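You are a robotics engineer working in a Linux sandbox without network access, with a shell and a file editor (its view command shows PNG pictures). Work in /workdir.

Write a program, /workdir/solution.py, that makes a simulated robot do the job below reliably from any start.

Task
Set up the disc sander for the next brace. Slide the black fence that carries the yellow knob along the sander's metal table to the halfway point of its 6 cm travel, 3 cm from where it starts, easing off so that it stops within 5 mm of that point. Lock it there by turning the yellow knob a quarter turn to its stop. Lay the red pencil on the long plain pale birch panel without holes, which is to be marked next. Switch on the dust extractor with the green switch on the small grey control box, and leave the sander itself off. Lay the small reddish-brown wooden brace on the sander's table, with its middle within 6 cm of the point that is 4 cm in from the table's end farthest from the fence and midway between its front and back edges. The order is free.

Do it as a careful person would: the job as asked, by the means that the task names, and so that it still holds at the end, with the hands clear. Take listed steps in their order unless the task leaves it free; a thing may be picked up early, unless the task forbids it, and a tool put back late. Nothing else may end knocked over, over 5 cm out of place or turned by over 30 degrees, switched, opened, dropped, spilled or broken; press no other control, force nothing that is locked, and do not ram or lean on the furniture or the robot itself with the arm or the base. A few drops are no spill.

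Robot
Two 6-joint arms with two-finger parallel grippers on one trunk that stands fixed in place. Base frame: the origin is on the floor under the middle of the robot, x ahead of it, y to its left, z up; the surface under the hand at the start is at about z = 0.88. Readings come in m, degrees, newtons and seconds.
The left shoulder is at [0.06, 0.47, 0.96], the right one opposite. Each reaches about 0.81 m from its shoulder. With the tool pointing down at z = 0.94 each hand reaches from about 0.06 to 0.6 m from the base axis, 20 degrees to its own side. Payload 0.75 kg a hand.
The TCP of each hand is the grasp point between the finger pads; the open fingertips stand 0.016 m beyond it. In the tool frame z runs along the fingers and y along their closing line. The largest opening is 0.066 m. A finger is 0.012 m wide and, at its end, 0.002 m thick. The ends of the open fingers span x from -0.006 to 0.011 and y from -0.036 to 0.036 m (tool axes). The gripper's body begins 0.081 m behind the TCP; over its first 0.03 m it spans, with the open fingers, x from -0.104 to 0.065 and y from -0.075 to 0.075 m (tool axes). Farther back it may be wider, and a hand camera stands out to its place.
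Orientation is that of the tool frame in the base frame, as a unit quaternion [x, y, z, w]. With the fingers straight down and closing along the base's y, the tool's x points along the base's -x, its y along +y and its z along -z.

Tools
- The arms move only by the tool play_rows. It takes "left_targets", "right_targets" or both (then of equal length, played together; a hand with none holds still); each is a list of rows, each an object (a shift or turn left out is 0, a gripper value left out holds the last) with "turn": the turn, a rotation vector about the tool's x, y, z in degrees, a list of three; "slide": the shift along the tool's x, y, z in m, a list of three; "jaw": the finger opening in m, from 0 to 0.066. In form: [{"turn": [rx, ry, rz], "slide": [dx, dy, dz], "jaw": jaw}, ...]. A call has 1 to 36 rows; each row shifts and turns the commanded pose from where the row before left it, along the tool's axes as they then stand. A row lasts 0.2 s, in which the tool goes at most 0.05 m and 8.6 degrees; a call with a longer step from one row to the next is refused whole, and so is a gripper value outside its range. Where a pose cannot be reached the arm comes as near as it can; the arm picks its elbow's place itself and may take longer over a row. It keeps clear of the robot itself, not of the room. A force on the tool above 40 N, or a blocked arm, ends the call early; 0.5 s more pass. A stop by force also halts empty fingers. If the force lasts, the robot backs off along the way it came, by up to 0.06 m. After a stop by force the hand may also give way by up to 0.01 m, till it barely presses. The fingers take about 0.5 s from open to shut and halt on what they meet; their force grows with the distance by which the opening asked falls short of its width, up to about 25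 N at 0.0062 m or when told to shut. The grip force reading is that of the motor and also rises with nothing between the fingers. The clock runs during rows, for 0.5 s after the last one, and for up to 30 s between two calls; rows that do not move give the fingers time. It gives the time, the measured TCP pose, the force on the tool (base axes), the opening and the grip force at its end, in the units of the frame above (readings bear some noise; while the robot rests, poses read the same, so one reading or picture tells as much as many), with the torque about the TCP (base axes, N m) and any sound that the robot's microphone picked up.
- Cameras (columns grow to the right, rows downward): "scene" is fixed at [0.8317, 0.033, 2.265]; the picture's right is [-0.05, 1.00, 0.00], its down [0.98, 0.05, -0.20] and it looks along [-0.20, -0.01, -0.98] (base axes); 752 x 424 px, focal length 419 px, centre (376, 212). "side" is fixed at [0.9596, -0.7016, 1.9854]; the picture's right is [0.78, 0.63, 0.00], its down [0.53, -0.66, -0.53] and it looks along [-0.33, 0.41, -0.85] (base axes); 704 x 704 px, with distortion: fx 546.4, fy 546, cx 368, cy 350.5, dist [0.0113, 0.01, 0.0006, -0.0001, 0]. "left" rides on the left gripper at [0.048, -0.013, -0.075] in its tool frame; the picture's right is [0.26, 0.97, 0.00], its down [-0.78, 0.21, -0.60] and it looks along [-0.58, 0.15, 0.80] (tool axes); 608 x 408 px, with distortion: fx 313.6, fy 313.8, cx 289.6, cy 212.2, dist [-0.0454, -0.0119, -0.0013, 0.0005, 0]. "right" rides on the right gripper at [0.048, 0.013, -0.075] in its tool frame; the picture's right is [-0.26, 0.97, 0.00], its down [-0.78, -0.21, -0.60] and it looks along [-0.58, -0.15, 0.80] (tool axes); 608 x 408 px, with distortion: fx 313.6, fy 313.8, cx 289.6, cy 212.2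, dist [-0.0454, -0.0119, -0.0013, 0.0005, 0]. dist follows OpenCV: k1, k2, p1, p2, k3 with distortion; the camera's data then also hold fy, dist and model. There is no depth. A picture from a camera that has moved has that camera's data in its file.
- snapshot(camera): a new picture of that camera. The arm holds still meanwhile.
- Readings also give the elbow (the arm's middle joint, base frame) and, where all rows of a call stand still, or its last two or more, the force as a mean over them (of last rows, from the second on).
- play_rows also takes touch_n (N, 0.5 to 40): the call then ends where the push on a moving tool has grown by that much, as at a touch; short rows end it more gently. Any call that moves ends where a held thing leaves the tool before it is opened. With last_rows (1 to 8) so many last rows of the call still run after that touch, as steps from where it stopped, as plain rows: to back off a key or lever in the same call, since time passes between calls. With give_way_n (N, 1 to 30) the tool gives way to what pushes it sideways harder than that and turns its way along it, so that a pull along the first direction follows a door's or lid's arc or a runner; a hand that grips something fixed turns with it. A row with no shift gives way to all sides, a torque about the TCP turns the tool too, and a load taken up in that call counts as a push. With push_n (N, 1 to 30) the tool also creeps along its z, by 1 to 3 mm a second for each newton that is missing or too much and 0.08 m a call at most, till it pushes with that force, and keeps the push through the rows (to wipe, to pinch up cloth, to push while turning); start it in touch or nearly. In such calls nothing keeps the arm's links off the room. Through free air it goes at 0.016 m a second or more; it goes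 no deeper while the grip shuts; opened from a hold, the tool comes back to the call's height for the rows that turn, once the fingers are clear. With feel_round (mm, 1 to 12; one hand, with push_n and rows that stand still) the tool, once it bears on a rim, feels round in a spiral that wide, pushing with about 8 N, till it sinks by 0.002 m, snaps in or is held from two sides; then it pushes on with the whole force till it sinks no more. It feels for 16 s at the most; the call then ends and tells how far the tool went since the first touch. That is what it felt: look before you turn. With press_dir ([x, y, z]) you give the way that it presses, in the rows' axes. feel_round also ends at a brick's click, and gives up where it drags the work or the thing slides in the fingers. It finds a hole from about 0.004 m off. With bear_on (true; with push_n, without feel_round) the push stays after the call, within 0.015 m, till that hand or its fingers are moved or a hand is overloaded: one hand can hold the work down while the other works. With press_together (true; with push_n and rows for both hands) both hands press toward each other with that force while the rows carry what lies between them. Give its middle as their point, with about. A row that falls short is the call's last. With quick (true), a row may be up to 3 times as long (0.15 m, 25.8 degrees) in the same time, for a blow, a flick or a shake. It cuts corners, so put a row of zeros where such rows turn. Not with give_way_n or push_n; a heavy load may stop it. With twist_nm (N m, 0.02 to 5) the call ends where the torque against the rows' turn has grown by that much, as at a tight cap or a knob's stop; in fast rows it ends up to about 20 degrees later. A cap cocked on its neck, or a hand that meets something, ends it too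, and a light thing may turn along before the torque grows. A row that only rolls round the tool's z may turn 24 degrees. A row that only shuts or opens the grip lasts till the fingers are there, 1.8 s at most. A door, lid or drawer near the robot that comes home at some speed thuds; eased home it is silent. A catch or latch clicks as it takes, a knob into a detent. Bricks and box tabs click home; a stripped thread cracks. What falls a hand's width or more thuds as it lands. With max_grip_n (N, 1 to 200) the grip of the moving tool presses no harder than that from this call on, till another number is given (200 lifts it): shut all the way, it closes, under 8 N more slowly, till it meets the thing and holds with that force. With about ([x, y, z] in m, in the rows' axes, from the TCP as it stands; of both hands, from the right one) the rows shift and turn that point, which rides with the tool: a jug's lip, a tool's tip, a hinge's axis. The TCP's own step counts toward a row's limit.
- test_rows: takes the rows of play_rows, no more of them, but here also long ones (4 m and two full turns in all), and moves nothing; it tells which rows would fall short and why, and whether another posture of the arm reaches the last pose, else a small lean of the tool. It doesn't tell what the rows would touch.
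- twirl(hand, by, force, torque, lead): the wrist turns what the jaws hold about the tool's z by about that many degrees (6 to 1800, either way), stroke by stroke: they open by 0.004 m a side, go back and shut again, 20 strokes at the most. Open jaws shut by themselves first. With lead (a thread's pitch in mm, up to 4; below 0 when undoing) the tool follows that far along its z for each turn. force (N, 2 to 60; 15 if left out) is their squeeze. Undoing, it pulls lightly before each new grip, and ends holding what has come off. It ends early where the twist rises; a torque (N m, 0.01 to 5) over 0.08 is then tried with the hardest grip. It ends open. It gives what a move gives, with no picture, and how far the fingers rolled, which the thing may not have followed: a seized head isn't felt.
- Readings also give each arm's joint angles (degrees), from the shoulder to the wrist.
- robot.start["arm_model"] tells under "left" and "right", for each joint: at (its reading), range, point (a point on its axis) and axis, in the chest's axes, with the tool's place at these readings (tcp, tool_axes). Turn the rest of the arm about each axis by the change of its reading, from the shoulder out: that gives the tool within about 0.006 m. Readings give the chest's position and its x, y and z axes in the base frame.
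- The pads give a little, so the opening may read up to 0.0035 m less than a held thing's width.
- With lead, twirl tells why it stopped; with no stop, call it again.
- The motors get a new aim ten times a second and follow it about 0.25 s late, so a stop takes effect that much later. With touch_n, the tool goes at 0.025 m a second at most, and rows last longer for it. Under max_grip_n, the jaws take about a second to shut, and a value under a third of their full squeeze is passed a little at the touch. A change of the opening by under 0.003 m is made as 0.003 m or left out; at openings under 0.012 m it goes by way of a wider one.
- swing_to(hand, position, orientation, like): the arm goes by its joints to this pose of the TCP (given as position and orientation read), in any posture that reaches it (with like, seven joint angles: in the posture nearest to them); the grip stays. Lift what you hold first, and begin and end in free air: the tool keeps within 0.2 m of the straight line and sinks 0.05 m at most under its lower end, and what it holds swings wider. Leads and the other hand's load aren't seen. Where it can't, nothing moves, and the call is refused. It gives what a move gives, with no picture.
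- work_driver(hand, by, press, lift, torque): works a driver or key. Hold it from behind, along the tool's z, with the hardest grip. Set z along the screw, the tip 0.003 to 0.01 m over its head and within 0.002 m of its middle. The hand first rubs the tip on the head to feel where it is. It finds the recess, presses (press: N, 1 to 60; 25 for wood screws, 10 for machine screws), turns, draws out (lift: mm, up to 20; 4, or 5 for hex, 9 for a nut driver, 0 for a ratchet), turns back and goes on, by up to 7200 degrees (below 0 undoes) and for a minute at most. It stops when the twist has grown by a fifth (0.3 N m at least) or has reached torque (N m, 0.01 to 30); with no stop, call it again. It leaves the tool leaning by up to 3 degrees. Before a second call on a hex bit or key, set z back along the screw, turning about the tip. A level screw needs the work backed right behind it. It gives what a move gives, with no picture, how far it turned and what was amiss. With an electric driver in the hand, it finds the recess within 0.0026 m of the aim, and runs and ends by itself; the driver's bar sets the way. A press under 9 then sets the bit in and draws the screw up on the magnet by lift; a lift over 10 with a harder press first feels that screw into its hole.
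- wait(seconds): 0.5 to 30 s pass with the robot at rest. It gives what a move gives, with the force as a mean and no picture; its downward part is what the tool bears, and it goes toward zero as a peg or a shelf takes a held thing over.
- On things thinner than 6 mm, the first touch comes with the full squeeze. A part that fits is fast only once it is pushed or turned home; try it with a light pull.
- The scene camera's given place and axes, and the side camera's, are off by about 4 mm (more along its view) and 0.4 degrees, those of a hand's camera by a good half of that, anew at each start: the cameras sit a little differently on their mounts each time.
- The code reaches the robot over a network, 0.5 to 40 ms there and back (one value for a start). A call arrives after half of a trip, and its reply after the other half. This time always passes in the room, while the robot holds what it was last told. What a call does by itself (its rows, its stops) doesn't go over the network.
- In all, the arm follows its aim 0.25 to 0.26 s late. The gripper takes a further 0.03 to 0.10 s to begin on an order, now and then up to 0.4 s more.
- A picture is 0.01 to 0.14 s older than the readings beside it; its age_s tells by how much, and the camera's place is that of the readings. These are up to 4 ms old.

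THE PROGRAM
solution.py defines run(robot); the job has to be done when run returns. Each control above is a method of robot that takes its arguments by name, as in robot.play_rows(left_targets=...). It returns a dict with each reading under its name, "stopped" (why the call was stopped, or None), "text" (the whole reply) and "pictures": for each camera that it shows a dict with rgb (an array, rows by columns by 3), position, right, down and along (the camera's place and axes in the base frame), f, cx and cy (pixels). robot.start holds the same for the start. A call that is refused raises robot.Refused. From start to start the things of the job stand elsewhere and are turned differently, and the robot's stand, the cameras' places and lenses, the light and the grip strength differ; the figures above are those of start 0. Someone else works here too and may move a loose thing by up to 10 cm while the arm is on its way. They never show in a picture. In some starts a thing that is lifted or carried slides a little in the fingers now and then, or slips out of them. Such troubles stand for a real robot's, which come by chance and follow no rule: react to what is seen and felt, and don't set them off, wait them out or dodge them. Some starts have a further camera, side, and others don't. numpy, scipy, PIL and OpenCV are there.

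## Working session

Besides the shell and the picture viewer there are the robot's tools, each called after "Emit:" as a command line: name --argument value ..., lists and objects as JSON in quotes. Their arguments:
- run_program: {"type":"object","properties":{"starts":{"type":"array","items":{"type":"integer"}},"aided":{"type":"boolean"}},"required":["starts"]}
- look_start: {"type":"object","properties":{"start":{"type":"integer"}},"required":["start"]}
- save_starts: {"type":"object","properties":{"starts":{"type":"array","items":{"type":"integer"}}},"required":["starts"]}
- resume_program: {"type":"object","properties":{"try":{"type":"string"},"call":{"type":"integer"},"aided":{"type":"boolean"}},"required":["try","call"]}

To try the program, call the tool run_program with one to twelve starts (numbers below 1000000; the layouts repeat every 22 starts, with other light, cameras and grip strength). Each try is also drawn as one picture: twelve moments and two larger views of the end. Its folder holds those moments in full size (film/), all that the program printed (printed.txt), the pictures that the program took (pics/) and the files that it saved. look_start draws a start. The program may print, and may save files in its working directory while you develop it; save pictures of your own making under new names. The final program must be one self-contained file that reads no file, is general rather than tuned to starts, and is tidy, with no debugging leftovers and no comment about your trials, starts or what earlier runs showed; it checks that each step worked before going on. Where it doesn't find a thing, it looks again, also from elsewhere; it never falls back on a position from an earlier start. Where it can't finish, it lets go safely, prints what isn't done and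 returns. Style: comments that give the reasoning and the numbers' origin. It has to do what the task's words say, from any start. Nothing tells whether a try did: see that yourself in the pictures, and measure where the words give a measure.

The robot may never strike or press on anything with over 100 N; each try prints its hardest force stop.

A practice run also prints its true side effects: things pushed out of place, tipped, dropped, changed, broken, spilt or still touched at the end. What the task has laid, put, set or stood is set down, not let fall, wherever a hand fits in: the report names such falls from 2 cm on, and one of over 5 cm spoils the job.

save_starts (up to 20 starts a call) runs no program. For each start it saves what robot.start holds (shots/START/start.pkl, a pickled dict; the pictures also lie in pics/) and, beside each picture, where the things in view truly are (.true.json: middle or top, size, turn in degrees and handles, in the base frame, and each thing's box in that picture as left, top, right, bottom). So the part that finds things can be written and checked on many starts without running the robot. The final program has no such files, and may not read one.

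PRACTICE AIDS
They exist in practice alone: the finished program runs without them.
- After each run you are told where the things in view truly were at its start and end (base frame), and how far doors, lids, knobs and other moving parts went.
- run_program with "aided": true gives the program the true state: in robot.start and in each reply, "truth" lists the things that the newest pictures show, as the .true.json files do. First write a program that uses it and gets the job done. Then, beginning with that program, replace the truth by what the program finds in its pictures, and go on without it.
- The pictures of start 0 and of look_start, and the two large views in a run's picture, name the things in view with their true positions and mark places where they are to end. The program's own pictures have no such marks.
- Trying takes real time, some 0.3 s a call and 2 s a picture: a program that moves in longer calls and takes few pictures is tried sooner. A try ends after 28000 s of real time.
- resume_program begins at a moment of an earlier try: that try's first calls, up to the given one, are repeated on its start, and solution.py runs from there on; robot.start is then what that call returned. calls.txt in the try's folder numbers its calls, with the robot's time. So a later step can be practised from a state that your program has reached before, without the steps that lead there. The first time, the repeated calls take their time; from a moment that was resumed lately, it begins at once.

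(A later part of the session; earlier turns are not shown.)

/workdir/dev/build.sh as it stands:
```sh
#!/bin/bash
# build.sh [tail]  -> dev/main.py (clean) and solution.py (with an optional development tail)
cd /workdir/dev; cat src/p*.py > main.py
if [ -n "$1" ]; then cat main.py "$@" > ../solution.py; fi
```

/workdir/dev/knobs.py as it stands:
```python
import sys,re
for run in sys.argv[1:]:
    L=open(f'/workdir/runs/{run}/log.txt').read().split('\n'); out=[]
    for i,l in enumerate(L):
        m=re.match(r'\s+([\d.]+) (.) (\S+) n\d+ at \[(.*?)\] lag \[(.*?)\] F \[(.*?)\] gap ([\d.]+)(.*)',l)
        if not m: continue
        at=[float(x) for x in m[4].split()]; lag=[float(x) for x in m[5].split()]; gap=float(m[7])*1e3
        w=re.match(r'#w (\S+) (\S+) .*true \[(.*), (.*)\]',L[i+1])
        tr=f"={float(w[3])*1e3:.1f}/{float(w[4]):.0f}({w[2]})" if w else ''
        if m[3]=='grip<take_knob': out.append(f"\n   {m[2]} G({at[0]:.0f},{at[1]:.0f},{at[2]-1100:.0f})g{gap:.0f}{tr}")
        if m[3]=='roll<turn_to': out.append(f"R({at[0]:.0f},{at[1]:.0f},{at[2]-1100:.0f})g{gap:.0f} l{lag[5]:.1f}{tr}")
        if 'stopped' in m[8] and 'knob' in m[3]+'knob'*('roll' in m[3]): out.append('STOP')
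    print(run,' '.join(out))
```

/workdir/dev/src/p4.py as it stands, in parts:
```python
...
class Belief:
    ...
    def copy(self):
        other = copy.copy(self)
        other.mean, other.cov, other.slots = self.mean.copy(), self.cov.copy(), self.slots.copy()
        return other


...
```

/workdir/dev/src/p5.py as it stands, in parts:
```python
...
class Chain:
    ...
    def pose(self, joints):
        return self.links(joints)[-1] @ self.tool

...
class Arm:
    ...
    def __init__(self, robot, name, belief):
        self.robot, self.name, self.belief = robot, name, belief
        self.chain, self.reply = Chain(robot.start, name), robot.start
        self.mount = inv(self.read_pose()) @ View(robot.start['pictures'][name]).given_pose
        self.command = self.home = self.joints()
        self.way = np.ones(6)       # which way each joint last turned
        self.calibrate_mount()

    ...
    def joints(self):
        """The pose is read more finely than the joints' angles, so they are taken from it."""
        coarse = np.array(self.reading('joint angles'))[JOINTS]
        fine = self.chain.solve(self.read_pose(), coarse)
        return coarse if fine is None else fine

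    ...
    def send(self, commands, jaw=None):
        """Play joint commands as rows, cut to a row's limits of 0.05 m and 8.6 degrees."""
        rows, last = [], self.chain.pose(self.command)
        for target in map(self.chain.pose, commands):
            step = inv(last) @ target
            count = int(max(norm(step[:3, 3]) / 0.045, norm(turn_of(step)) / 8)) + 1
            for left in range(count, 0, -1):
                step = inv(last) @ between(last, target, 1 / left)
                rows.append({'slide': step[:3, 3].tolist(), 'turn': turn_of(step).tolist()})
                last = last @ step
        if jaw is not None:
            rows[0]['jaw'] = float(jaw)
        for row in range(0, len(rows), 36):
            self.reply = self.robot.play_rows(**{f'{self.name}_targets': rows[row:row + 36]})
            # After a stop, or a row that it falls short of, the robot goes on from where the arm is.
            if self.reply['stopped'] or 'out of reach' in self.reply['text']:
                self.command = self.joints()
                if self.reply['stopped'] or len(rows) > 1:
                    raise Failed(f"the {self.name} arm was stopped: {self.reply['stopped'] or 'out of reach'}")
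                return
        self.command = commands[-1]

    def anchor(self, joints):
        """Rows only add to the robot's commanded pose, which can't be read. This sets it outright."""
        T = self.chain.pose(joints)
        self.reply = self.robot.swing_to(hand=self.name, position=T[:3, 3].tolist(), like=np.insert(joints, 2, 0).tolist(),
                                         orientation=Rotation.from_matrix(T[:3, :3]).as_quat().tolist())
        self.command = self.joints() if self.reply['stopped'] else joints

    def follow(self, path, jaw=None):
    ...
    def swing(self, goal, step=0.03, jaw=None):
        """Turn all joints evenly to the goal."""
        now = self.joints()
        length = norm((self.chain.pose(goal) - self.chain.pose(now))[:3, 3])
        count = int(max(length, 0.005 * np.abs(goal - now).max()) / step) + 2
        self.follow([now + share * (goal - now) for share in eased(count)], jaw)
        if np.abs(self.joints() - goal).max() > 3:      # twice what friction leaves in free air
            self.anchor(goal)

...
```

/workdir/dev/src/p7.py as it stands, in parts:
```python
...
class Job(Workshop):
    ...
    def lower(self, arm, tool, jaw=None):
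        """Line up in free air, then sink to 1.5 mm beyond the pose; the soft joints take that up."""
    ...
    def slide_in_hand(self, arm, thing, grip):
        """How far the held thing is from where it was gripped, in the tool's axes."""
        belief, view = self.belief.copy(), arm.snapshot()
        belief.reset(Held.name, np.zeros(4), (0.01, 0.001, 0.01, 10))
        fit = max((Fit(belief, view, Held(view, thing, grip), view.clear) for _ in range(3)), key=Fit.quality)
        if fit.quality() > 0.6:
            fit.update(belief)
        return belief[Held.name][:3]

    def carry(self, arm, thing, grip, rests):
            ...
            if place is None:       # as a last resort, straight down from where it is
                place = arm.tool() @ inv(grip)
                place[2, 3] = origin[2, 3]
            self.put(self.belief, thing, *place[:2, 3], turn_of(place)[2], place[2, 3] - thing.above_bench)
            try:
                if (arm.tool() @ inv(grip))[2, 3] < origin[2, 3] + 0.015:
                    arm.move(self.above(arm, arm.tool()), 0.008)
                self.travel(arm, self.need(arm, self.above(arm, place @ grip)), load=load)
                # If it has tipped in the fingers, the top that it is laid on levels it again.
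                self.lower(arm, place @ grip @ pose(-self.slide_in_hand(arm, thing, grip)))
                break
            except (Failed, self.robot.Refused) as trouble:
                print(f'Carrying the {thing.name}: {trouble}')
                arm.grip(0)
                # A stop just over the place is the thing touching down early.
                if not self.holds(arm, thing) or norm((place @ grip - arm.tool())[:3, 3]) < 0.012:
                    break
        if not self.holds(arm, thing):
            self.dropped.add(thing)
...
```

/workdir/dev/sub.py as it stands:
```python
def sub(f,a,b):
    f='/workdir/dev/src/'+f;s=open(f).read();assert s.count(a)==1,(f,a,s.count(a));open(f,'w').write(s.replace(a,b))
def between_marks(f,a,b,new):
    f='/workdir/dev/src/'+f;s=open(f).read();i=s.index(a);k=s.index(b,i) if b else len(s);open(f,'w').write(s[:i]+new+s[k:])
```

Emit:
run_program --starts '[35,15,11,19]' --aided true

```text
start 35: the program ran to its end; ended at 167 s after 93 calls; force stops 0; side effects: blank is still touched; picture: runs/019_start35/film.png
truly, at the start (base frame, m): sander fence middle [0.496, 0.048, 1.072], slid to 0.0 (shut 0.0, open 0.06); fence lock middle [0.483, 0.049, 1.098], turned to 0.0 degrees (shut 0.0, open 90.0); pencil middle [0.252, -0.135, 0.884], turned -82.0 degrees; birch back panel middle [0.816, -0.345, 0.884], turned -1.0 degrees; extractor switch middle [0.607, 0.27, 0.957], turned to -22.0 degrees (shut -22.0, open 22.0); hardwood brace middle [0.474, -0.335, 0.895], turned -81.0 degrees; sander table top [0.493, -0.065, 1.062], turned -90.0 degrees; tape measure middle [0.3, -0.5, 0.913], turned -90.0 degrees
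truly, at the end (base frame, m): sander fence middle [0.496, 0.017, 1.072], slid to 0.0311 (shut 0.0, open 0.06); fence lock middle [0.483, 0.018, 1.098], turned to 90.0 degrees (shut 0.0, open 90.0); pencil middle [0.575, -0.335, 0.893], turned -107.0 degrees; birch back panel middle [0.818, -0.345, 0.884], turned -1.0 degrees; extractor switch middle [0.593, 0.27, 0.957], turned to 21.3 degrees (shut -22.0, open 22.0); hardwood brace middle [0.486, -0.094, 1.11], turned -120.0 degrees; sander table top [0.493, -0.065, 1.062], turned -90.0 degrees; sanding disc middle [0.551, -0.03, 1.07], turned to -0.0 degrees (shut 0.0, open 360.0); sander switch middle [0.61, -0.03, 1.159], turned to -22.0 degrees (shut -22.0, open 22.0); disc sander middle [0.604, -0.032, 1.017], turned -90.0 degrees; plywood offcut middle [0.702, -0.354, 0.893], turned -76.0 degrees
truly, parts that move: sander fence slides from 0 (shut) to 60 (open) mm: 0 at the start, 0 to 31.1 on the way, 31.1 at the end; fence lock turns from 0 (shut) to 90 (open) degrees: 0 at the start, 0 to 90 on the way, 90 at the end; extractor switch turns from -22 (shut) to 22 (open) degrees: -22 at the start, -22 to 21.3 on the way, 21.3 at the end; sander switch turns from -22 (shut) to 22 (open) degrees: -22 at the start, -22 to -22 on the way, -22 at the end; sanding disc turns from 0 (shut) to 360 (open) degrees: -0 at the start, -0 to -0 on the way, -0 at the end
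Traceback (most recent call last):
  File "solution.py", line 1735, in run
    try: _run(robot)
         ~~~~^^^^^^^
  File "solution.py", line 1644, in run
    step()
    ~~~~^^
  File "solution.py", line 1620, in lay_brace
    self.lay(self.brace, self.sander, self.brace_rests)
    ~~~~~~~~^^^^^^^^^^^^^^^^^^^^^^^^^^^^^^^^^^^^^^^^^^^
  File "solution.py", line 1607, in lay
    self.carry(arm, thing, grip, list(rests()))
    ~~~~~~~~~~^^^^^^^^^^^^^^^^^^^^^^^^^^^^^^^^^
  File "solution.py", line 1573, in carry
    self.lower(arm, place @ grip @ pose(-self.slide_in_hand(arm, thing, grip)))
                                         ~~~~~~~~~~~~~~~~~~^^^^^^^^^^^^^^^^^^
  File "solution.py", line 1723, in slide_in_hand
    DEV['fits'] = []; v = _slide(self, arm, thing, grip); f = max(DEV['fits'], key=Fit.quality); DEV['n'] += 1
                          ~~~~~~^^^^^^^^^^^^^^^^^^^^^^^^
  File "solution.py", line 1552, in slide_in_hand
    belief.reset(Held.name, np.zeros(4), (0.01, 0.001, 0.01, 10))
    ~~~~~~~~~~~~^^^^^^^^^^^^^^^^^^^^^^^^^^^^^^^^^^^^^^^^^^^^^^^^^
  File "solution.py", line 547, in reset
    self.mean[i] = mean
    ~~~~~~~~~^^^
IndexError: index 59 is out of bounds for axis 0 with size 59

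start 15: the program ran to its end; ended at 179 s after 99 calls; force stops 0; side effects: blank is still touched; picture: runs/019_start15/film.png
truly, at the start (base frame, m): sander fence middle [0.496, -0.002, 1.072], slid to 0.0 (shut 0.0, open 0.06); fence lock middle [0.483, -0.001, 1.098], turned to 0.0 degrees (shut 0.0, open 90.0); pencil middle [0.304, -0.326, 0.884], turned 3.0 degrees; birch back panel middle [0.816, -0.395, 0.884], turned -1.0 degrees; extractor switch middle [0.607, 0.22, 0.957], turned to -22.0 degrees (shut -22.0, open 22.0); hardwood brace middle [0.44, -0.341, 0.895], turned -91.0 degrees; sander table top [0.493, -0.115, 1.062], turned -90.0 degrees; tape measure middle [0.3, -0.55, 0.913], turned -90.0 degrees
truly, at the end (base frame, m): sander fence middle [0.496, -0.031, 1.072], slid to 0.0296 (shut 0.0, open 0.06); fence lock middle [0.483, -0.03, 1.098], turned to 90.0 degrees (shut 0.0, open 90.0); pencil middle [0.575, -0.393, 0.893], turned -77.0 degrees; birch back panel middle [0.814, -0.395, 0.884], turned -1.0 degrees; extractor switch middle [0.593, 0.22, 0.957], turned to 22.0 degrees (shut -22.0, open 22.0); hardwood brace middle [0.481, -0.135, 1.107], turned -119.0 degrees; sanding disc middle [0.551, -0.08, 1.07], turned to -0.0 degrees (shut 0.0, open 360.0); sander switch middle [0.61, -0.08, 1.159], turned to -22.0 degrees (shut -22.0, open 22.0); disc sander middle [0.604, -0.082, 1.017], turned -90.0 degrees; plywood offcut middle [0.701, -0.404, 0.893], turned -76.0 degrees
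truly, parts that move: sander fence slides from 0 (shut) to 60 (open) mm: 0 at the start, 0 to 31.8 on the way, 29.6 at the end; fence lock turns from 0 (shut) to 90 (open) degrees: 0 at the start, 0 to 90 on the way, 90 at the end; extractor switch turns from -22 (shut) to 22 (open) degrees: -22 at the start, -22 to 22 on the way, 22 at the end; sander switch turns from -22 (shut) to 22 (open) degrees: -22 at the start, -22 to -22 on the way, -22 at the end; sanding disc turns from 0 (shut) to 360 (open) degrees: -0 at the start, -0 to -0 on the way, -0 at the end
Traceback (most recent call last):
  File "solution.py", line 1735, in run
    try: _run(robot)
         ~~~~^^^^^^^
  File "solution.py", line 1644, in run
    step()
    ~~~~^^
  File "solution.py", line 1620, in lay_brace
    self.lay(self.brace, self.sander, self.brace_rests)
    ~~~~~~~~^^^^^^^^^^^^^^^^^^^^^^^^^^^^^^^^^^^^^^^^^^^
  File "solution.py", line 1607, in lay
    self.carry(arm, thing, grip, list(rests()))
    ~~~~~~~~~~^^^^^^^^^^^^^^^^^^^^^^^^^^^^^^^^^
  File "solution.py", line 1573, in carry
    self.lower(arm, place @ grip @ pose(-self.slide_in_hand(arm, thing, grip)))
                                         ~~~~~~~~~~~~~~~~~~^^^^^^^^^^^^^^^^^^
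  File "solution.py", line 1723, in slide_in_hand
    DEV['fits'] = []; v = _slide(self, arm, thing, grip); f = max(DEV['fits'], key=Fit.quality); DEV['n'] += 1
                          ~~~~~~^^^^^^^^^^^^^^^^^^^^^^^^
  File "solution.py", line 1552, in slide_in_hand
    belief.reset(Held.name, np.zeros(4), (0.01, 0.001, 0.01, 10))
    ~~~~~~~~~~~~^^^^^^^^^^^^^^^^^^^^^^^^^^^^^^^^^^^^^^^^^^^^^^^^^
  File "solution.py", line 547, in reset
    self.mean[i] = mean
    ~~~~~~~~~^^^
IndexError: index 59 is out of bounds for axis 0 with size 59

start 11: the program ran to its end; ended at 172 s after 97 calls; force stops 0; side effects: blank is still touched; picture: runs/019_start11/film.png
truly, at the start (base frame, m): sander fence middle [0.496, -0.002, 1.072], slid to 0.0 (shut 0.0, open 0.06); fence lock middle [0.483, -0.001, 1.098], turned to 0.0 degrees (shut 0.0, open 90.0); pencil middle [0.289, -0.354, 0.884], turned -109.0 degrees; birch back panel middle [0.816, -0.395, 0.884], turned -1.0 degrees; extractor switch middle [0.607, 0.22, 0.957], turned to -22.0 degrees (shut -22.0, open 22.0); hardwood brace middle [0.433, -0.403, 0.895], turned -127.0 degrees; sander table top [0.493, -0.115, 1.062], turned -90.0 degrees; tape measure middle [0.3, -0.55, 0.913], turned -90.0 degrees
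truly, at the end (base frame, m): sander fence middle [0.496, -0.031, 1.072], slid to 0.0296 (shut 0.0, open 0.06); fence lock middle [0.483, -0.03, 1.098], turned to 90.0 degrees (shut 0.0, open 90.0); pencil middle [0.577, -0.383, 0.893], turned -106.0 degrees; birch back panel middle [0.816, -0.395, 0.884], turned -2.0 degrees; extractor switch middle [0.593, 0.22, 0.957], turned to 22.0 degrees (shut -22.0, open 22.0); hardwood brace middle [0.484, -0.145, 1.104], turned -120.0 degrees; sanding disc middle [0.551, -0.08, 1.07], turned to -0.0 degrees (shut 0.0, open 360.0); sander switch middle [0.61, -0.08, 1.159], turned to -22.0 degrees (shut -22.0, open 22.0); disc sander middle [0.604, -0.082, 1.017], turned -90.0 degrees; plywood offcut middle [0.701, -0.404, 0.893], turned -76.0 degrees
truly, parts that move: sander fence slides from 0 (shut) to 60 (open) mm: 0 at the start, 0 to 31.6 on the way, 29.6 at the end; fence lock turns from 0 (shut) to 90 (open) degrees: 0 at the start, 0 to 90 on the way, 90 at the end; extractor switch turns from -22 (shut) to 22 (open) degrees: -22 at the start, -22 to 22 on the way, 22 at the end; sander switch turns from -22 (shut) to 22 (open) degrees: -22 at the start, -22 to -22 on the way, -22 at the end; sanding disc turns from 0 (shut) to 360 (open) degrees: -0 at the start, -0 to -0 on the way, -0 at the end
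ANCHOR
Traceback (most recent call last):
  File "solution.py", line 1735, in run
    try: _run(robot)
         ~~~~^^^^^^^
  File "solution.py", line 1644, in run
    step()
    ~~~~^^
  File "solution.py", line 1620, in lay_brace
    self.lay(self.brace, self.sander, self.brace_rests)
    ~~~~~~~~^^^^^^^^^^^^^^^^^^^^^^^^^^^^^^^^^^^^^^^^^^^
  File "solution.py", line 1607, in lay
    self.carry(arm, thing, grip, list(rests()))
    ~~~~~~~~~~^^^^^^^^^^^^^^^^^^^^^^^^^^^^^^^^^
  File "solution.py", line 1573, in carry
    self.lower(arm, place @ grip @ pose(-self.slide_in_hand(arm, thing, grip)))
                                         ~~~~~~~~~~~~~~~~~~^^^^^^^^^^^^^^^^^^
  File "solution.py", line 1723, in slide_in_hand
    DEV['fits'] = []; v = _slide(self, arm, thing, grip); f = max(DEV['fits'], key=Fit.quality); DEV['n'] += 1
                          ~~~~~~^^^^^^^^^^^^^^^^^^^^^^^^
  File "solution.py", line 1552, in slide_in_hand
    belief.reset(Held.name, np.zeros(4), (0.01, 0.001, 0.01, 10))
    ~~~~~~~~~~~~^^^^^^^^^^^^^^^^^^^^^^^^^^^^^^^^^^^^^^^^^^^^^^^^^
  File "solution.py", line 547, in reset
    self.mean[i] = mean
    ~~~~~~~~~^^^
IndexError: index 59 is out of bounds for axis 0 with size 59

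start 19: the program ran to its end; ended at 171 s after 92 calls; force stops 0; side effects: blank is still touched; picture: runs/019_start19/film.png
truly, at the start (base frame, m): sander fence middle [0.496, -0.002, 1.072], slid to 0.0 (shut 0.0, open 0.06); fence lock middle [0.483, -0.001, 1.098], turned to 0.0 degrees (shut 0.0, open 90.0); pencil middle [0.355, -0.395, 0.884], turned 117.0 degrees; birch back panel middle [0.816, -0.395, 0.884], turned -1.0 degrees; extractor switch middle [0.607, 0.22, 0.957], turned to -22.0 degrees (shut -22.0, open 22.0); hardwood brace middle [0.458, -0.347, 0.895], turned 104.0 degrees; sander table top [0.493, -0.115, 1.062], turned -90.0 degrees; tape measure middle [0.3, -0.55, 0.913], turned -90.0 degrees
truly, at the end (base frame, m): sander fence middle [0.496, -0.033, 1.072], slid to 0.0312 (shut 0.0, open 0.06); fence lock middle [0.483, -0.032, 1.098], turned to 90.0 degrees (shut 0.0, open 90.0); pencil middle [0.578, -0.401, 0.893], turned 103.0 degrees; birch back panel middle [0.816, -0.395, 0.884], turned -1.0 degrees; extractor switch middle [0.593, 0.22, 0.957], turned to 22.0 degrees (shut -22.0, open 22.0); hardwood brace middle [0.482, -0.135, 1.112], turned 61.0 degrees; sanding disc middle [0.551, -0.08, 1.07], turned to -0.0 degrees (shut 0.0, open 360.0); sander switch middle [0.61, -0.08, 1.159], turned to -22.0 degrees (shut -22.0, open 22.0); disc sander middle [0.604, -0.082, 1.017], turned -90.0 degrees; plywood offcut middle [0.701, -0.404, 0.893], turned -76.0 degrees
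truly, parts that move: sander fence slides from 0 (shut) to 60 (open) mm: 0 at the start, 0 to 31.2 on the way, 31.2 at the end; fence lock turns from 0 (shut) to 90 (open) degrees: 0 at the start, 0 to 90 on the way, 90 at the end; extractor switch turns from -22 (shut) to 22 (open) degrees: -22 at the start, -22 to 22 on the way, 22 at the end; sander switch turns from -22 (shut) to 22 (open) degrees: -22 at the start, -22 to -22 on the way, -22 at the end; sanding disc turns from 0 (shut) to 360 (open) degrees: -0 at the start, -0 to -0 on the way, -0 at the end
Traceback (most recent call last):
  File "solution.py", line 1735, in run
    try: _run(robot)
         ~~~~^^^^^^^
  File "solution.py", line 1644, in run
    step()
    ~~~~^^
  File "solution.py", line 1620, in lay_brace
    self.lay(self.brace, self.sander, self.brace_rests)
    ~~~~~~~~^^^^^^^^^^^^^^^^^^^^^^^^^^^^^^^^^^^^^^^^^^^
  File "solution.py", line 1607, in lay
    self.carry(arm, thing, grip, list(rests()))
    ~~~~~~~~~~^^^^^^^^^^^^^^^^^^^^^^^^^^^^^^^^^
  File "solution.py", line 1573, in carry
    self.lower(arm, place @ grip @ pose(-self.slide_in_hand(arm, thing, grip)))
                                         ~~~~~~~~~~~~~~~~~~^^^^^^^^^^^^^^^^^^
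  File "solution.py", line 1723, in slide_in_hand
    DEV['fits'] = []; v = _slide(self, arm, thing, grip); f = max(DEV['fits'], key=Fit.quality); DEV['n'] += 1
                          ~~~~~~^^^^^^^^^^^^^^^^^^^^^^^^
  File "solution.py", line 1552, in slide_in_hand
    belief.reset(Held.name, np.zeros(4), (0.01, 0.001, 0.01, 10))
    ~~~~~~~~~~~~^^^^^^^^^^^^^^^^^^^^^^^^^^^^^^^^^^^^^^^^^^^^^^^^^
  File "solution.py", line 547, in reset
    self.mean[i] = mean
    ~~~~~~~~~^^^
IndexError: index 59 is out of bounds for axis 0 with size 59
```

```bash
cd /workdir/dev; python - <<'EOF'
from sub import *
sub('p4.py', "        other.mean, other.cov = self.mean.copy(), self.cov.copy()\n", "        other.mean, other.cov, other.slots = self.mean.copy(), self.cov.copy(), self.slots.copy()\n")
EOF
./build.sh tail.py; cd ../runs; grep -h "^#h\|ANCHOR" 019_*/log.txt; for r in 35 11; do grep -B1 -A1 "draw<" 019_start$r/log.txt | cut -c1-150; done; grep -B3 -A2 ANCHOR 019_start11/log.txt | cut -c1-150; python ../dev/knobs.py 019_start{35,15,11,19}
```

```text
ANCHOR left [-0.38 -1.28  3.22  0.28 -3.29 -0.26]
#h14 pencil q [0.88 0.88 0.88] fit [-0.01 -0.59  2.17 -0.31] true [ 2.48 -9.68  1.72]
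#h14 pencil q [0.9 0.9 0.9] fit [-0.11 -1.63  7.31  0.86] true [-2.73 -5.44  2.22]
#h16 pencil q [0.75 0.76 0.76] fit [ 0.6  -1.28  9.61 -3.61] true [ 1.12 -8.78  4.63]
#h14 pencil q [0.9 0.9 0.9] fit [-0.44 -1.31  9.17  2.7 ] true [-7.67 -2.47  1.79]
   70.9 l grip<switch_on n1 at [608.7 273.8 972. ] lag [ 0.   0.6  0.6  0.2 -0.  -0.1] F [-16.   7.   0.] gap 0.0102 
   73.0 l draw<switch_on n8 at [592.3 273.9 971.8] lag [-0.   0.8  0.6 -0.2 -1.   0.3] F [-6.  2. -0.] gap 0.0102  heard: click
   74.0 l grip<let_go n1 at [588.7 274.3 971.2] lag [-0.   0.9  0.4  0.2  0.2 -0. ] F [-20.   8.  -7.] gap 0.03 
   79.3 l grip<switch_on n1 at [604.3 226.1 972.8] lag [ 0.1  0.8  0.2 -0.   0.5 -0. ] F [-22.  12.   1.] gap 0.0105 
   81.4 l draw<switch_on n8 at [588.4 226.  972.4] lag [ 0.   0.9  0.2 -0.3 -0.7  0.4] F [ 5. -3.  4.] gap 0.0103  heard: click
   83.2 l grip<let_go n1 at [588.4 226.1 972.5] lag [ 0.1  1.   0.1 -0.6 -0.4  0.6] F [-2.  2. -1.] gap 0.0302 
   52.5 l grip<let_go n1 at [ 473.3  -19.6 1109.6] lag [ 0.4  0.3 -0.8  0.2  0.2  2.4] F [ 2. -3.  2.] gap 0.0235  left hand out of reach, approached 
   54.1 l move<let_go n5 at [ 454.     7.5 1133.1] lag [-0.5  0.5  4.2  0.4 -4.  -0.5] F [ 16. -19.   7.] gap 0.0235 
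   55.3 l swing<travel n3 at [ 456.9   38.4 1129.2] lag [-0.3  1.   3.  -0.  -3.  -0.5] F [ 15. -16.   6.] gap 0.0653 
ANCHOR left [-0.38 -1.28  3.22  0.28 -3.29 -0.26]
#5 l san ok q [0.8 0.8 0.8] sup [0.8  0.83 0.82] u 1.0 [ 480.9    1.8 1100.1] [-0.4 30.3 89.9] d [0.  0.1 0.9]  true 0.0296 true 90.0
   62.2 l swing<travel n17 at [ 300.1  472.5 1150.6] lag [-0.   1.1  0.   0.3 -0.5 -0.3] F [11. -1.  8.] gap 0.0653 
019_start35 
   l G(479,57,6)g16=2.5/-0(1) R(479,29,5)g10 l1.0=30.3/36(40) R(479,30,5)g16 l2.3=31.1/90(88)
019_start15 
   l G(478,3,6)g17=4.0/-0(0) R(476,-26,9)g9 l-0.3=31.8/39(40) R(475,-22,7)g16 l2.7=29.6/90(90)
019_start11 
   l G(477,6,8)g17=5.7/0(0) R(475,-22,10)g9 l-0.1=31.0/40(43) R(473,-20,10)g16 l2.6=29.6/90(88)
019_start19 
   l G(476,3,11)g14=6.5/0(1) R(475,-24,12)g9 l-0.5=31.1/40(44) R(472,-26,12)g16 l3.2=31.2/90(88)
```

```bash
cd /workdir/dev; cat > e4.py <<'EOF'
from sub import *
sub('p7.py', '''                # If it has tipped in the fingers, the top that it is laid on levels it again.
                self.lower(arm, place @ grip @ pose(-self.slide_in_hand(arm, thing, grip)))
''', '''                # The pencil is held at the very tips, so it can't slide outward and still be there.
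                slide = self.slide_in_hand(arm, thing, grip) if thing is self.brace else np.zeros(3)
                self.lower(arm, place @ grip @ pose(-slide))
''')
sub('p7.py', '''        """How far the held thing is from where it was gripped, in the tool's axes."""
''', '''        """How far the held thing has slid, in the tool's axes. Any tipping is undone as it is set down."""
''')
sub('p5.py', '''                self.command = self.joints()
                if self.reply['stopped'] or len''', '''                self.command, self.anchored = self.joints(), bool(self.reply['stopped'])
                if self.reply['stopped'] or len''')
sub('p5.py', '''            # After a stop, or a row that it falls short of, the robot goes on from where the arm is.
''', '''            # After a stop the robot goes on from where the arm is; after falling short, from about there.
''')
sub('p5.py', '''        self.command = self.joints() if self.reply['stopped'] else joints
''', '''        self.command, self.anchored = self.joints() if self.reply['stopped'] else joints, True
''')
sub('p5.py', '''        if np.abs(self.joints() - goal).max() > 3:      # twice what friction leaves in free air
''', '''        if not self.anchored or np.abs(self.joints() - goal).max() > 3:     # friction leaves half of that
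''')
sub('p5.py', '''        self.way = np.ones(6)       # which way each joint last turned
''', '''        self.anchored = True        # whether the command kept here is surely the robot's own
        self.way = np.ones(6)       # which way each joint last turned
''')
EOF
python e4.py; ./build.sh tail.py
```

```text
(no output)
```

Emit:
run_program --starts '[15,11,4]' --aided true

```text
start 15: the program ran to its end; ended at 205 s after 113 calls; force stops 0; side effects: none; picture: runs/020_start15/film.png
truly, at the start (base frame, m): sander fence middle [0.496, -0.002, 1.072], slid to 0.0 (shut 0.0, open 0.06); fence lock middle [0.483, -0.001, 1.098], turned to 0.0 degrees (shut 0.0, open 90.0); pencil middle [0.304, -0.326, 0.884], turned 3.0 degrees; birch back panel middle [0.816, -0.395, 0.884], turned -1.0 degrees; extractor switch middle [0.607, 0.22, 0.957], turned to -22.0 degrees (shut -22.0, open 22.0); hardwood brace middle [0.44, -0.341, 0.895], turned -91.0 degrees; sander table top [0.493, -0.115, 1.062], turned -90.0 degrees; tape measure middle [0.3, -0.55, 0.913], turned -90.0 degrees
truly, at the end (base frame, m): sander fence middle [0.496, -0.032, 1.072], slid to 0.0308 (shut 0.0, open 0.06); fence lock middle [0.483, -0.031, 1.098], turned to 90.0 degrees (shut 0.0, open 90.0); pencil middle [0.577, -0.391, 0.893], turned -77.0 degrees; birch back panel middle [0.815, -0.395, 0.884], turned -1.0 degrees; extractor switch middle [0.593, 0.22, 0.957], turned to 22.0 degrees (shut -22.0, open 22.0); hardwood brace middle [0.489, -0.131, 1.077], turned -119.0 degrees; sander table top [0.493, -0.115, 1.062], turned -90.0 degrees; tape measure middle [0.3, -0.55, 0.913], turned -90.0 degrees
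truly, parts that move: sander fence slides from 0 (shut) to 60 (open) mm: 0 at the start, 0 to 32.6 on the way, 30.8 at the end; fence lock turns from 0 (shut) to 90 (open) degrees: 0 at the start, 0 to 90 on the way, 90 at the end; extractor switch turns from -22 (shut) to 22 (open) degrees: -22 at the start, -22 to 22 on the way, 22 at the end; sander switch turns from -22 (shut) to 22 (open) degrees: -22 at the start, -22 to -22 on the way, -22 at the end; sanding disc turns from 0 (shut) to 360 (open) degrees: -0 at the start, -0 to -0 on the way, -0 at the end

start 11: the program ran to its end; ended at 195 s after 113 calls; force stops 0; side effects: none; picture: runs/020_start11/film.png
truly, at the start (base frame, m): sander fence middle [0.496, -0.002, 1.072], slid to 0.0 (shut 0.0, open 0.06); fence lock middle [0.483, -0.001, 1.098], turned to 0.0 degrees (shut 0.0, open 90.0); pencil middle [0.289, -0.354, 0.884], turned -109.0 degrees; birch back panel middle [0.816, -0.395, 0.884], turned -1.0 degrees; extractor switch middle [0.607, 0.22, 0.957], turned to -22.0 degrees (shut -22.0, open 22.0); hardwood brace middle [0.433, -0.403, 0.895], turned -127.0 degrees; sander table top [0.493, -0.115, 1.062], turned -90.0 degrees; tape measure middle [0.3, -0.55, 0.913], turned -90.0 degrees
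truly, at the end (base frame, m): sander fence middle [0.496, -0.031, 1.072], slid to 0.0289 (shut 0.0, open 0.06); fence lock middle [0.483, -0.03, 1.098], turned to 90.0 degrees (shut 0.0, open 90.0); pencil middle [0.578, -0.382, 0.893], turned -106.0 degrees; birch back panel middle [0.816, -0.395, 0.884], turned -2.0 degrees; extractor switch middle [0.593, 0.22, 0.957], turned to 21.3 degrees (shut -22.0, open 22.0); hardwood brace middle [0.489, -0.139, 1.077], turned -120.0 degrees; sander table top [0.493, -0.115, 1.062], turned -90.0 degrees; tape measure middle [0.3, -0.55, 0.913], turned -90.0 degrees
truly, parts that move: sander fence slides from 0 (shut) to 60 (open) mm: 0 at the start, 0 to 32.4 on the way, 28.9 at the end; fence lock turns from 0 (shut) to 90 (open) degrees: 0 at the start, 0 to 90 on the way, 90 at the end; extractor switch turns from -22 (shut) to 22 (open) degrees: -22 at the start, -22 to 21.3 on the way, 21.3 at the end; sander switch turns from -22 (shut) to 22 (open) degrees: -22 at the start, -22 to -22 on the way, -22 at the end; sanding disc turns from 0 (shut) to 360 (open) degrees: -0 at the start, -0 to -0 on the way, -0 at the end
ANCHOR

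start 4: the program ran to its end; ended at 187 s after 107 calls; force stops 0; side effects: none; picture: runs/020_start4/film.png
truly, at the start (base frame, m): sander fence middle [0.496, 0.048, 1.072], slid to 0.0 (shut 0.0, open 0.06); fence lock middle [0.483, 0.049, 1.098], turned to 0.0 degrees (shut 0.0, open 90.0); pencil middle [0.261, -0.146, 0.884], turned -68.0 degrees; birch back panel middle [0.816, -0.345, 0.884], turned -1.0 degrees; extractor switch middle [0.607, 0.27, 0.957], turned to -22.0 degrees (shut -22.0, open 22.0); hardwood brace middle [0.436, -0.28, 0.895], turned -107.0 degrees; sander table top [0.493, -0.065, 1.062], turned -90.0 degrees; tape measure middle [0.3, -0.5, 0.913], turned -90.0 degrees
truly, at the end (base frame, m): sander fence middle [0.496, 0.019, 1.072], slid to 0.0297 (shut 0.0, open 0.06); fence lock middle [0.483, 0.02, 1.098], turned to 90.0 degrees (shut 0.0, open 90.0); pencil middle [0.579, -0.335, 0.893], turned -106.0 degrees; birch back panel middle [0.816, -0.345, 0.884], turned -2.0 degrees; extractor switch middle [0.593, 0.27, 0.957], turned to 22.0 degrees (shut -22.0, open 22.0); hardwood brace middle [0.49, -0.081, 1.077], turned -120.0 degrees; sander table top [0.493, -0.065, 1.062], turned -90.0 degrees; tape measure middle [0.3, -0.5, 0.913], turned -90.0 degrees
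truly, parts that move: sander fence slides from 0 (shut) to 60 (open) mm: 0 at the start, 0 to 29.8 on the way, 29.7 at the end; fence lock turns from 0 (shut) to 90 (open) degrees: 0 at the start, 0 to 90 on the way, 90 at the end; extractor switch turns from -22 (shut) to 22 (open) degrees: -22 at the start, -22 to 22 on the way, 22 at the end; sander switch turns from -22 (shut) to 22 (open) degrees: -22 at the start, -22 to -22 on the way, -22 at the end; sanding disc turns from 0 (shut) to 360 (open) degrees: -0 at the start, -0 to -0 on the way, -0 at the end
```

```bash
cd /workdir; ls; ls dev dev/src; wc -l dev/src/*.py; ls runs | tail -20
```

```text
dev
pics
runs
shots
solution.py
start0
dev:
anchor.py
build.sh
common.py
dims.py
dims2.py
dims3.py
e1.py
e2.py
e3.py
e4.py
errfit.py
exp1.py
exp_knob.py
fing.py
knobs.py
lib0.py
lib1.py
main.py
map.pkl
ortho.py
replay.py
sfm.py
sfm_005_start0.pkl
show.sh
src
stats.py
sub.py
summ.py
t_hand.py
t_plan.py
t_scene.py
t_show.py
t_stance.py
t_still.py
t_turns.py
tail.py
vis.py

dev/src:
p1.py
p2.py
p3.py
p4.py
p5.py
p6.py
p7.py
  136 dev/src/p1.py
  121 dev/src/p2.py
  267 dev/src/p3.py
  167 dev/src/p4.py
  295 dev/src/p5.py
  259 dev/src/p6.py
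  408 dev/src/p7.py
 1653 total
016_start6
016_start8
017_start11
017_start13
017_start15
017_start17
017_start18
017_start19
017_start21
017_start35
017_start5
017_start9
018_start15
019_start11
019_start15
019_start19
019_start35
020_start11
020_start15
020_start4
```

```bash
cd /workdir/dev; cat src/p1.py src/p2.py
```

```text
"""Set up the disc sander: fence, lock, brace, pencil and dust extractor.

The scene camera tells roughly where things are. The arms' readings are degrees off, so
the hand cameras do the rest: edge models of the things are fitted to their pictures,
and one Kalman filter learns the things' places and the arms' errors together. Every
step is checked in a new picture and done again if it didn't take.

Lengths are in metres and angles in degrees. A pose is a 4 x 4 matrix. The things' sizes
are the task's, or else their build as measured in close pictures; no place is assumed.
"""
import copy
import itertools

import cv2
import numpy as np
from numpy.linalg import inv, norm
from scipy.ndimage import gaussian_filter1d, maximum_filter1d
from scipy.spatial.transform import Rotation

BENCH = 0.88        # the bench top's height, from the robot's description
ALOFT = 0.98        # what is higher than this lies on the sander's table, not on the bench
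TIP = 0.016         # the fingertips stand this far beyond the TCP
WIDE_OPEN = 0.066


class Failed(Exception):
    """A step can't be carried out as planned."""


# ------------------------------------------------------------------------------ geometry

def unit(v):
    v = np.asarray(v, float)
    return v / np.maximum(norm(v, axis=-1, keepdims=True), 1e-12)


def pose(at=(0, 0, 0), turn=(0, 0, 0)):
    T = np.eye(4)
    T[:3, :3] = cv2.Rodrigues(np.radians(np.asarray(turn, float)))[0]
    T[:3, 3] = at
    return T


def level(x, y, z, yaw):
    return pose((x, y, z), (0, 0, yaw))


def tool_pose(at, heading, tilt, roll=0.0):
    """Fingers pointing down, swung by tilt toward the heading, then rolled about themselves."""
    return level(*at, heading) @ pose(turn=(0, 180 - tilt, 0)) @ pose(turn=(0, 0, roll))


def apply(T, points):
    return np.asarray(points, float) @ T[:3, :3].T + T[:3, 3]


def turn_of(T):
    return Rotation.from_matrix(T[:3, :3]).as_rotvec(degrees=True)


def pose_miss(target, T):
    """The shift, and the turn in radians, that take T to the target."""
    return np.r_[(target - T)[:3, 3], np.radians(turn_of(target @ inv(T)))]


def between(A, B, share):
    T = A @ pose(turn=share * turn_of(inv(A) @ B))
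    T[:3, 3] += share * (B - A)[:3, 3]
    return T


def moved(T, shift):
    return pose(shift) @ T


def wrap(angle, period=360):
    return (angle + period / 2) % period - period / 2


def lattice(*axes):
    """All combinations of the values along each axis, one to a row."""
    return np.stack(np.meshgrid(*axes, indexing='ij'), -1).reshape(-1, len(axes)).astype(float)


def spread(reach, count):
    return np.linspace(-reach, reach, count)


def first(items):
    return items[0]


class Box:
    def __init__(self, centre, half):
        self.centre, self.half = np.array(centre, float), np.array(half, float)

    def corners(self):
        return self.centre + self.half * lattice((-1, 1), (-1, 1), (-1, 1))

    def distance(self, points):
        """Distance of the points from the box, negative inside it."""
        out = np.abs(points - self.centre) - self.half
        return norm(np.maximum(out, 0), axis=-1) + np.minimum(out.max(-1), 0)

    def hides(self, eye, points):
        ray = points - eye
        ray = np.where(np.abs(ray) < 1e-9, 1e-9, ray)
        a, b = (self.centre - self.half - eye) / ray, (self.centre + self.half - eye) / ray
        enter, leave = np.minimum(a, b).max(1), np.maximum(a, b).min(1)
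        return (enter < leave) & (enter > 0) & (enter < 0.99)

    def edges(self, eye, spacing, colour=None, radius=0.0):
        """The edges seen from the eye; with a colour, only the outline. Radius rounds them."""
        half, axes, rows = self.half - radius, np.eye(3), []
        for k, si, sj in itertools.product(range(3), (-1, 1), (-1, 1)):
            i, j = (k + 1) % 3, (k + 2) % 3
            corner = si * axes[i] + sj * axes[j]
            mid = self.centre + corner * half
            faces = int(si * (eye - mid)[i] > 0) + int(sj * (eye - mid)[j] > 0)
            if half[k] > 0.001 and (faces == 1 or (faces == 2 and colour is None)):
                out = unit(np.cross(axes[k], eye - mid))
                out *= np.sign(out @ corner)
                mid, along = mid + radius * out, half[k] * axes[k]
                rows.append(edge(mid - along, mid + along, spacing, out, colour))
        return np.vstack(rows)


def edge(a, b, spacing, outward=(0, 0, 0), colour=None):
    """Points along an edge. Each row: place, direction, outward side, colour of the inner side."""
    a, b = np.asarray(a, float), np.asarray(b, float)
    count = max(1, round(norm(b - a) / spacing))
    rest = np.r_[unit(b - a), outward, np.zeros(3) if colour is None else colour]
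    share = (np.arange(count)[:, None] + 0.5) / count
    return np.hstack([a + share * (b - a), np.tile(rest, (count, 1))])


# ------------------------------------------------------------------------------ pictures

# Weights on the logarithms of red, green and blue. Only differences between neighbouring
# spots are used, so brightness and colour cast drop out.
YELLOW = np.array([0.5, 0.5, -1.0])
RED = np.array([1.0, -1.0, 0.0])
GREEN = np.array([-0.7, 1.0, -0.3])
TEAL = np.array([-1.0, 0.5, 0.5])
DARK = np.full(3, -1 / 3)
BROWN = 2 * RED + 0.5 * DARK
ANY_COLOUR = np.zeros(3)


def sample(image, pixels):
    """The image's values at these pixels; zero outside it."""
    flat = np.clip(pixels, -9, 9999).astype(np.float32).reshape(-1, 2)
    rows = np.resize(flat, (len(flat) // 1024 + 1, 1024, 2))    # remap wants a small 2-D grid
    values = cv2.remap(image, rows, None, cv2.INTER_LINEAR).reshape(-1, *image.shape[2:])
    return values[:len(flat)].reshape(pixels.shape[:-1] + image.shape[2:])


class View:
    """A picture, its lens, and which of its pixels are clear of the robot."""

    def __init__(self, picture):
        self.rgb = cv2.GaussianBlur(np.asarray(picture['rgb'], np.float32), (0, 0), 0.6)
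        self.log = np.log(self.rgb + 10)        # the offset keeps grain in black from counting
        self.clear = np.ones(self.rgb.shape[:2], np.float32)
        self.focal = np.array([picture['f'], picture.get('fy', picture['f'])])
        self.centre = np.array([picture['cx'], picture['cy']])
        self.dist = np.array(picture.get('dist', np.zeros(5)), float)
        axes = np.array([picture['right'], picture['down'], picture['along']]).T
        self.given_pose = pose(picture['position'], turn_of(axes))

    def camera(self, state):
        return self.given_pose

    def pixels(self, points):
        """Pixels of points in the camera's frame, by OpenCV's lens model."""
        k1, k2, p1, p2, k3 = self.dist
        z = np.maximum(points[..., 2], 0.002)
        x, y = points[..., 0] / z, points[..., 1] / z
        r = np.minimum(x * x + y * y, 2.0)      # past the picture's corners the model folds back
        gain = 1 + r * (k1 + r * (k2 + r * k3))
        u = x * gain + 2 * p1 * x * y + p2 * (r + 2 * x * x)
        v = y * gain + 2 * p2 * x * y + p1 * (r + 2 * y * y)
        return np.stack([u, v], -1) * self.focal + self.centre

    def without(self, *solids):
        """The mask of clear pixels, less what these sets of corners (camera frame) cover."""
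        mask = self.clear.copy()
        for corners in solids:
            if corners[:, 2].min() > 0:
                hull = cv2.convexHull(self.pixels(corners).round().astype(np.int32))
                cv2.fillConvexPoly(mask, hull, 0)
        return mask

    def edge_strength(self, mask, pixels, normals, colours, reach):
        """Relative contrast at half-pixel steps along each normal, reach pixels either way."""
        steps = np.arange(-reach - 1, reach + 1.01, 0.5)
        grid = pixels[:, None] + steps[:, None] * normals[:, None]
        along = normals[:, None, ::-1] * (1, -1)
        rgb = np.mean([sample(self.rgb, grid + s * along) for s in range(-2, 3)], 0)
        step = (rgb[:, :-4] - rgb[:, 4:]) / (gaussian_filter1d(rgb, 6, axis=1)[:, 2:-2] + 20)
        coloured = np.maximum(np.einsum('ntc,nc->nt', step, colours), 0)
        strength = np.where(colours.any(1)[:, None], coloured, np.sqrt((step ** 2).mean(2)))
        clear = sample(mask, grid) > 0.99
        return steps[2:-2], strength * (clear[:, :-4] & clear[:, 4:])


def edge_peaks(steps, strength):
    """Sub-pixel places of the contrast peaks, and from 0 to 1 how surely each is an edge."""
    peak = (strength == maximum_filter1d(strength, 7, axis=1)) & (strength > 0.04)  # over grain
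    left, right = np.roll(strength, 1, 1), np.roll(strength, -1, 1)
    peak &= (left > 0) & (right > 0)
    peak[:, [0, -1]] = False
    shift = 0.25 * (left - right) / np.minimum(left + right - 2 * strength, -1e-6)
    return steps + np.clip(shift, -0.25, 0.25), peak * strength / (strength + 0.12)


def search(view, state, thing, mask, centre, reach, yaws):
    """Try the thing at all places within reach of the centre; best (score, x, y, yaw)."""
    to_camera = inv(view.camera(state))
    probes = thing.probes(state)
    ends = np.cumsum([len(group) for group in probes])
    points = np.vstack(probes)

    def colours_at(places, yaw, spots):
        spots = apply(level(0, 0, thing.height(state), yaw), spots)
        pixels = view.pixels(apply(to_camera, np.pad(places, ((0, 0), (0, 1)))[:, None] + spots))
        return np.where(sample(mask, pixels)[..., None] > 0.99, sample(view.log, pixels), np.nan)

    def best_of(places, angles):
        scores = np.array([thing.score(*np.split(colours_at(places, yaw, points), ends[:-1], 1))
                           for yaw in angles])
        scores = np.nan_to_num(scores, nan=-9)
        k, i = np.unravel_index(scores.argmax(), scores.shape)
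        return np.r_[scores[k, i], places[i], angles[k]]

    # Only the places where the thing's key point has most of its colour are worth trying.
    places = centre + lattice(*[np.arange(-r, r, thing.grain) for r in np.broadcast_to(reach, 2)])
    ring = thing.surround * unit([(1, 0, 0), (1, 1, 0), (0, 1, 0), (-1, 1, 0)])
    tint = colours_at(places, 0, np.vstack([(0, 0, 0), ring, -ring])) @ thing.tint
    hint = np.nan_to_num(tint[:, :1] - np.fmax(tint[:, 1:5], tint[:, 5:]), nan=-9).max(1)
    best = best_of(places[np.argsort(-hint)[:4000]], yaws)
    for step in (thing.grain, thing.grain / 3):
        best = best_of(best[1:3] + lattice(*[spread(2 * step, 7)] * 2), best[3] + spread(800 * step, 7))
    return best


def average(values):
    """Mean over a group of probes (axis 1) that are in view; NaN where none is."""
    seen = np.isfinite(values)
    return np.where(seen.any(1), np.where(seen, values, 0).sum(1) / np.maximum(seen.sum(1), 1), np.nan)


def vote(contrast, enough):
    """From -1 to 1, how well a row of probes shows a contrast; hidden ones count for nothing."""
    return np.nan_to_num(np.clip(contrast / enough, -1, 1)).mean(1)
```

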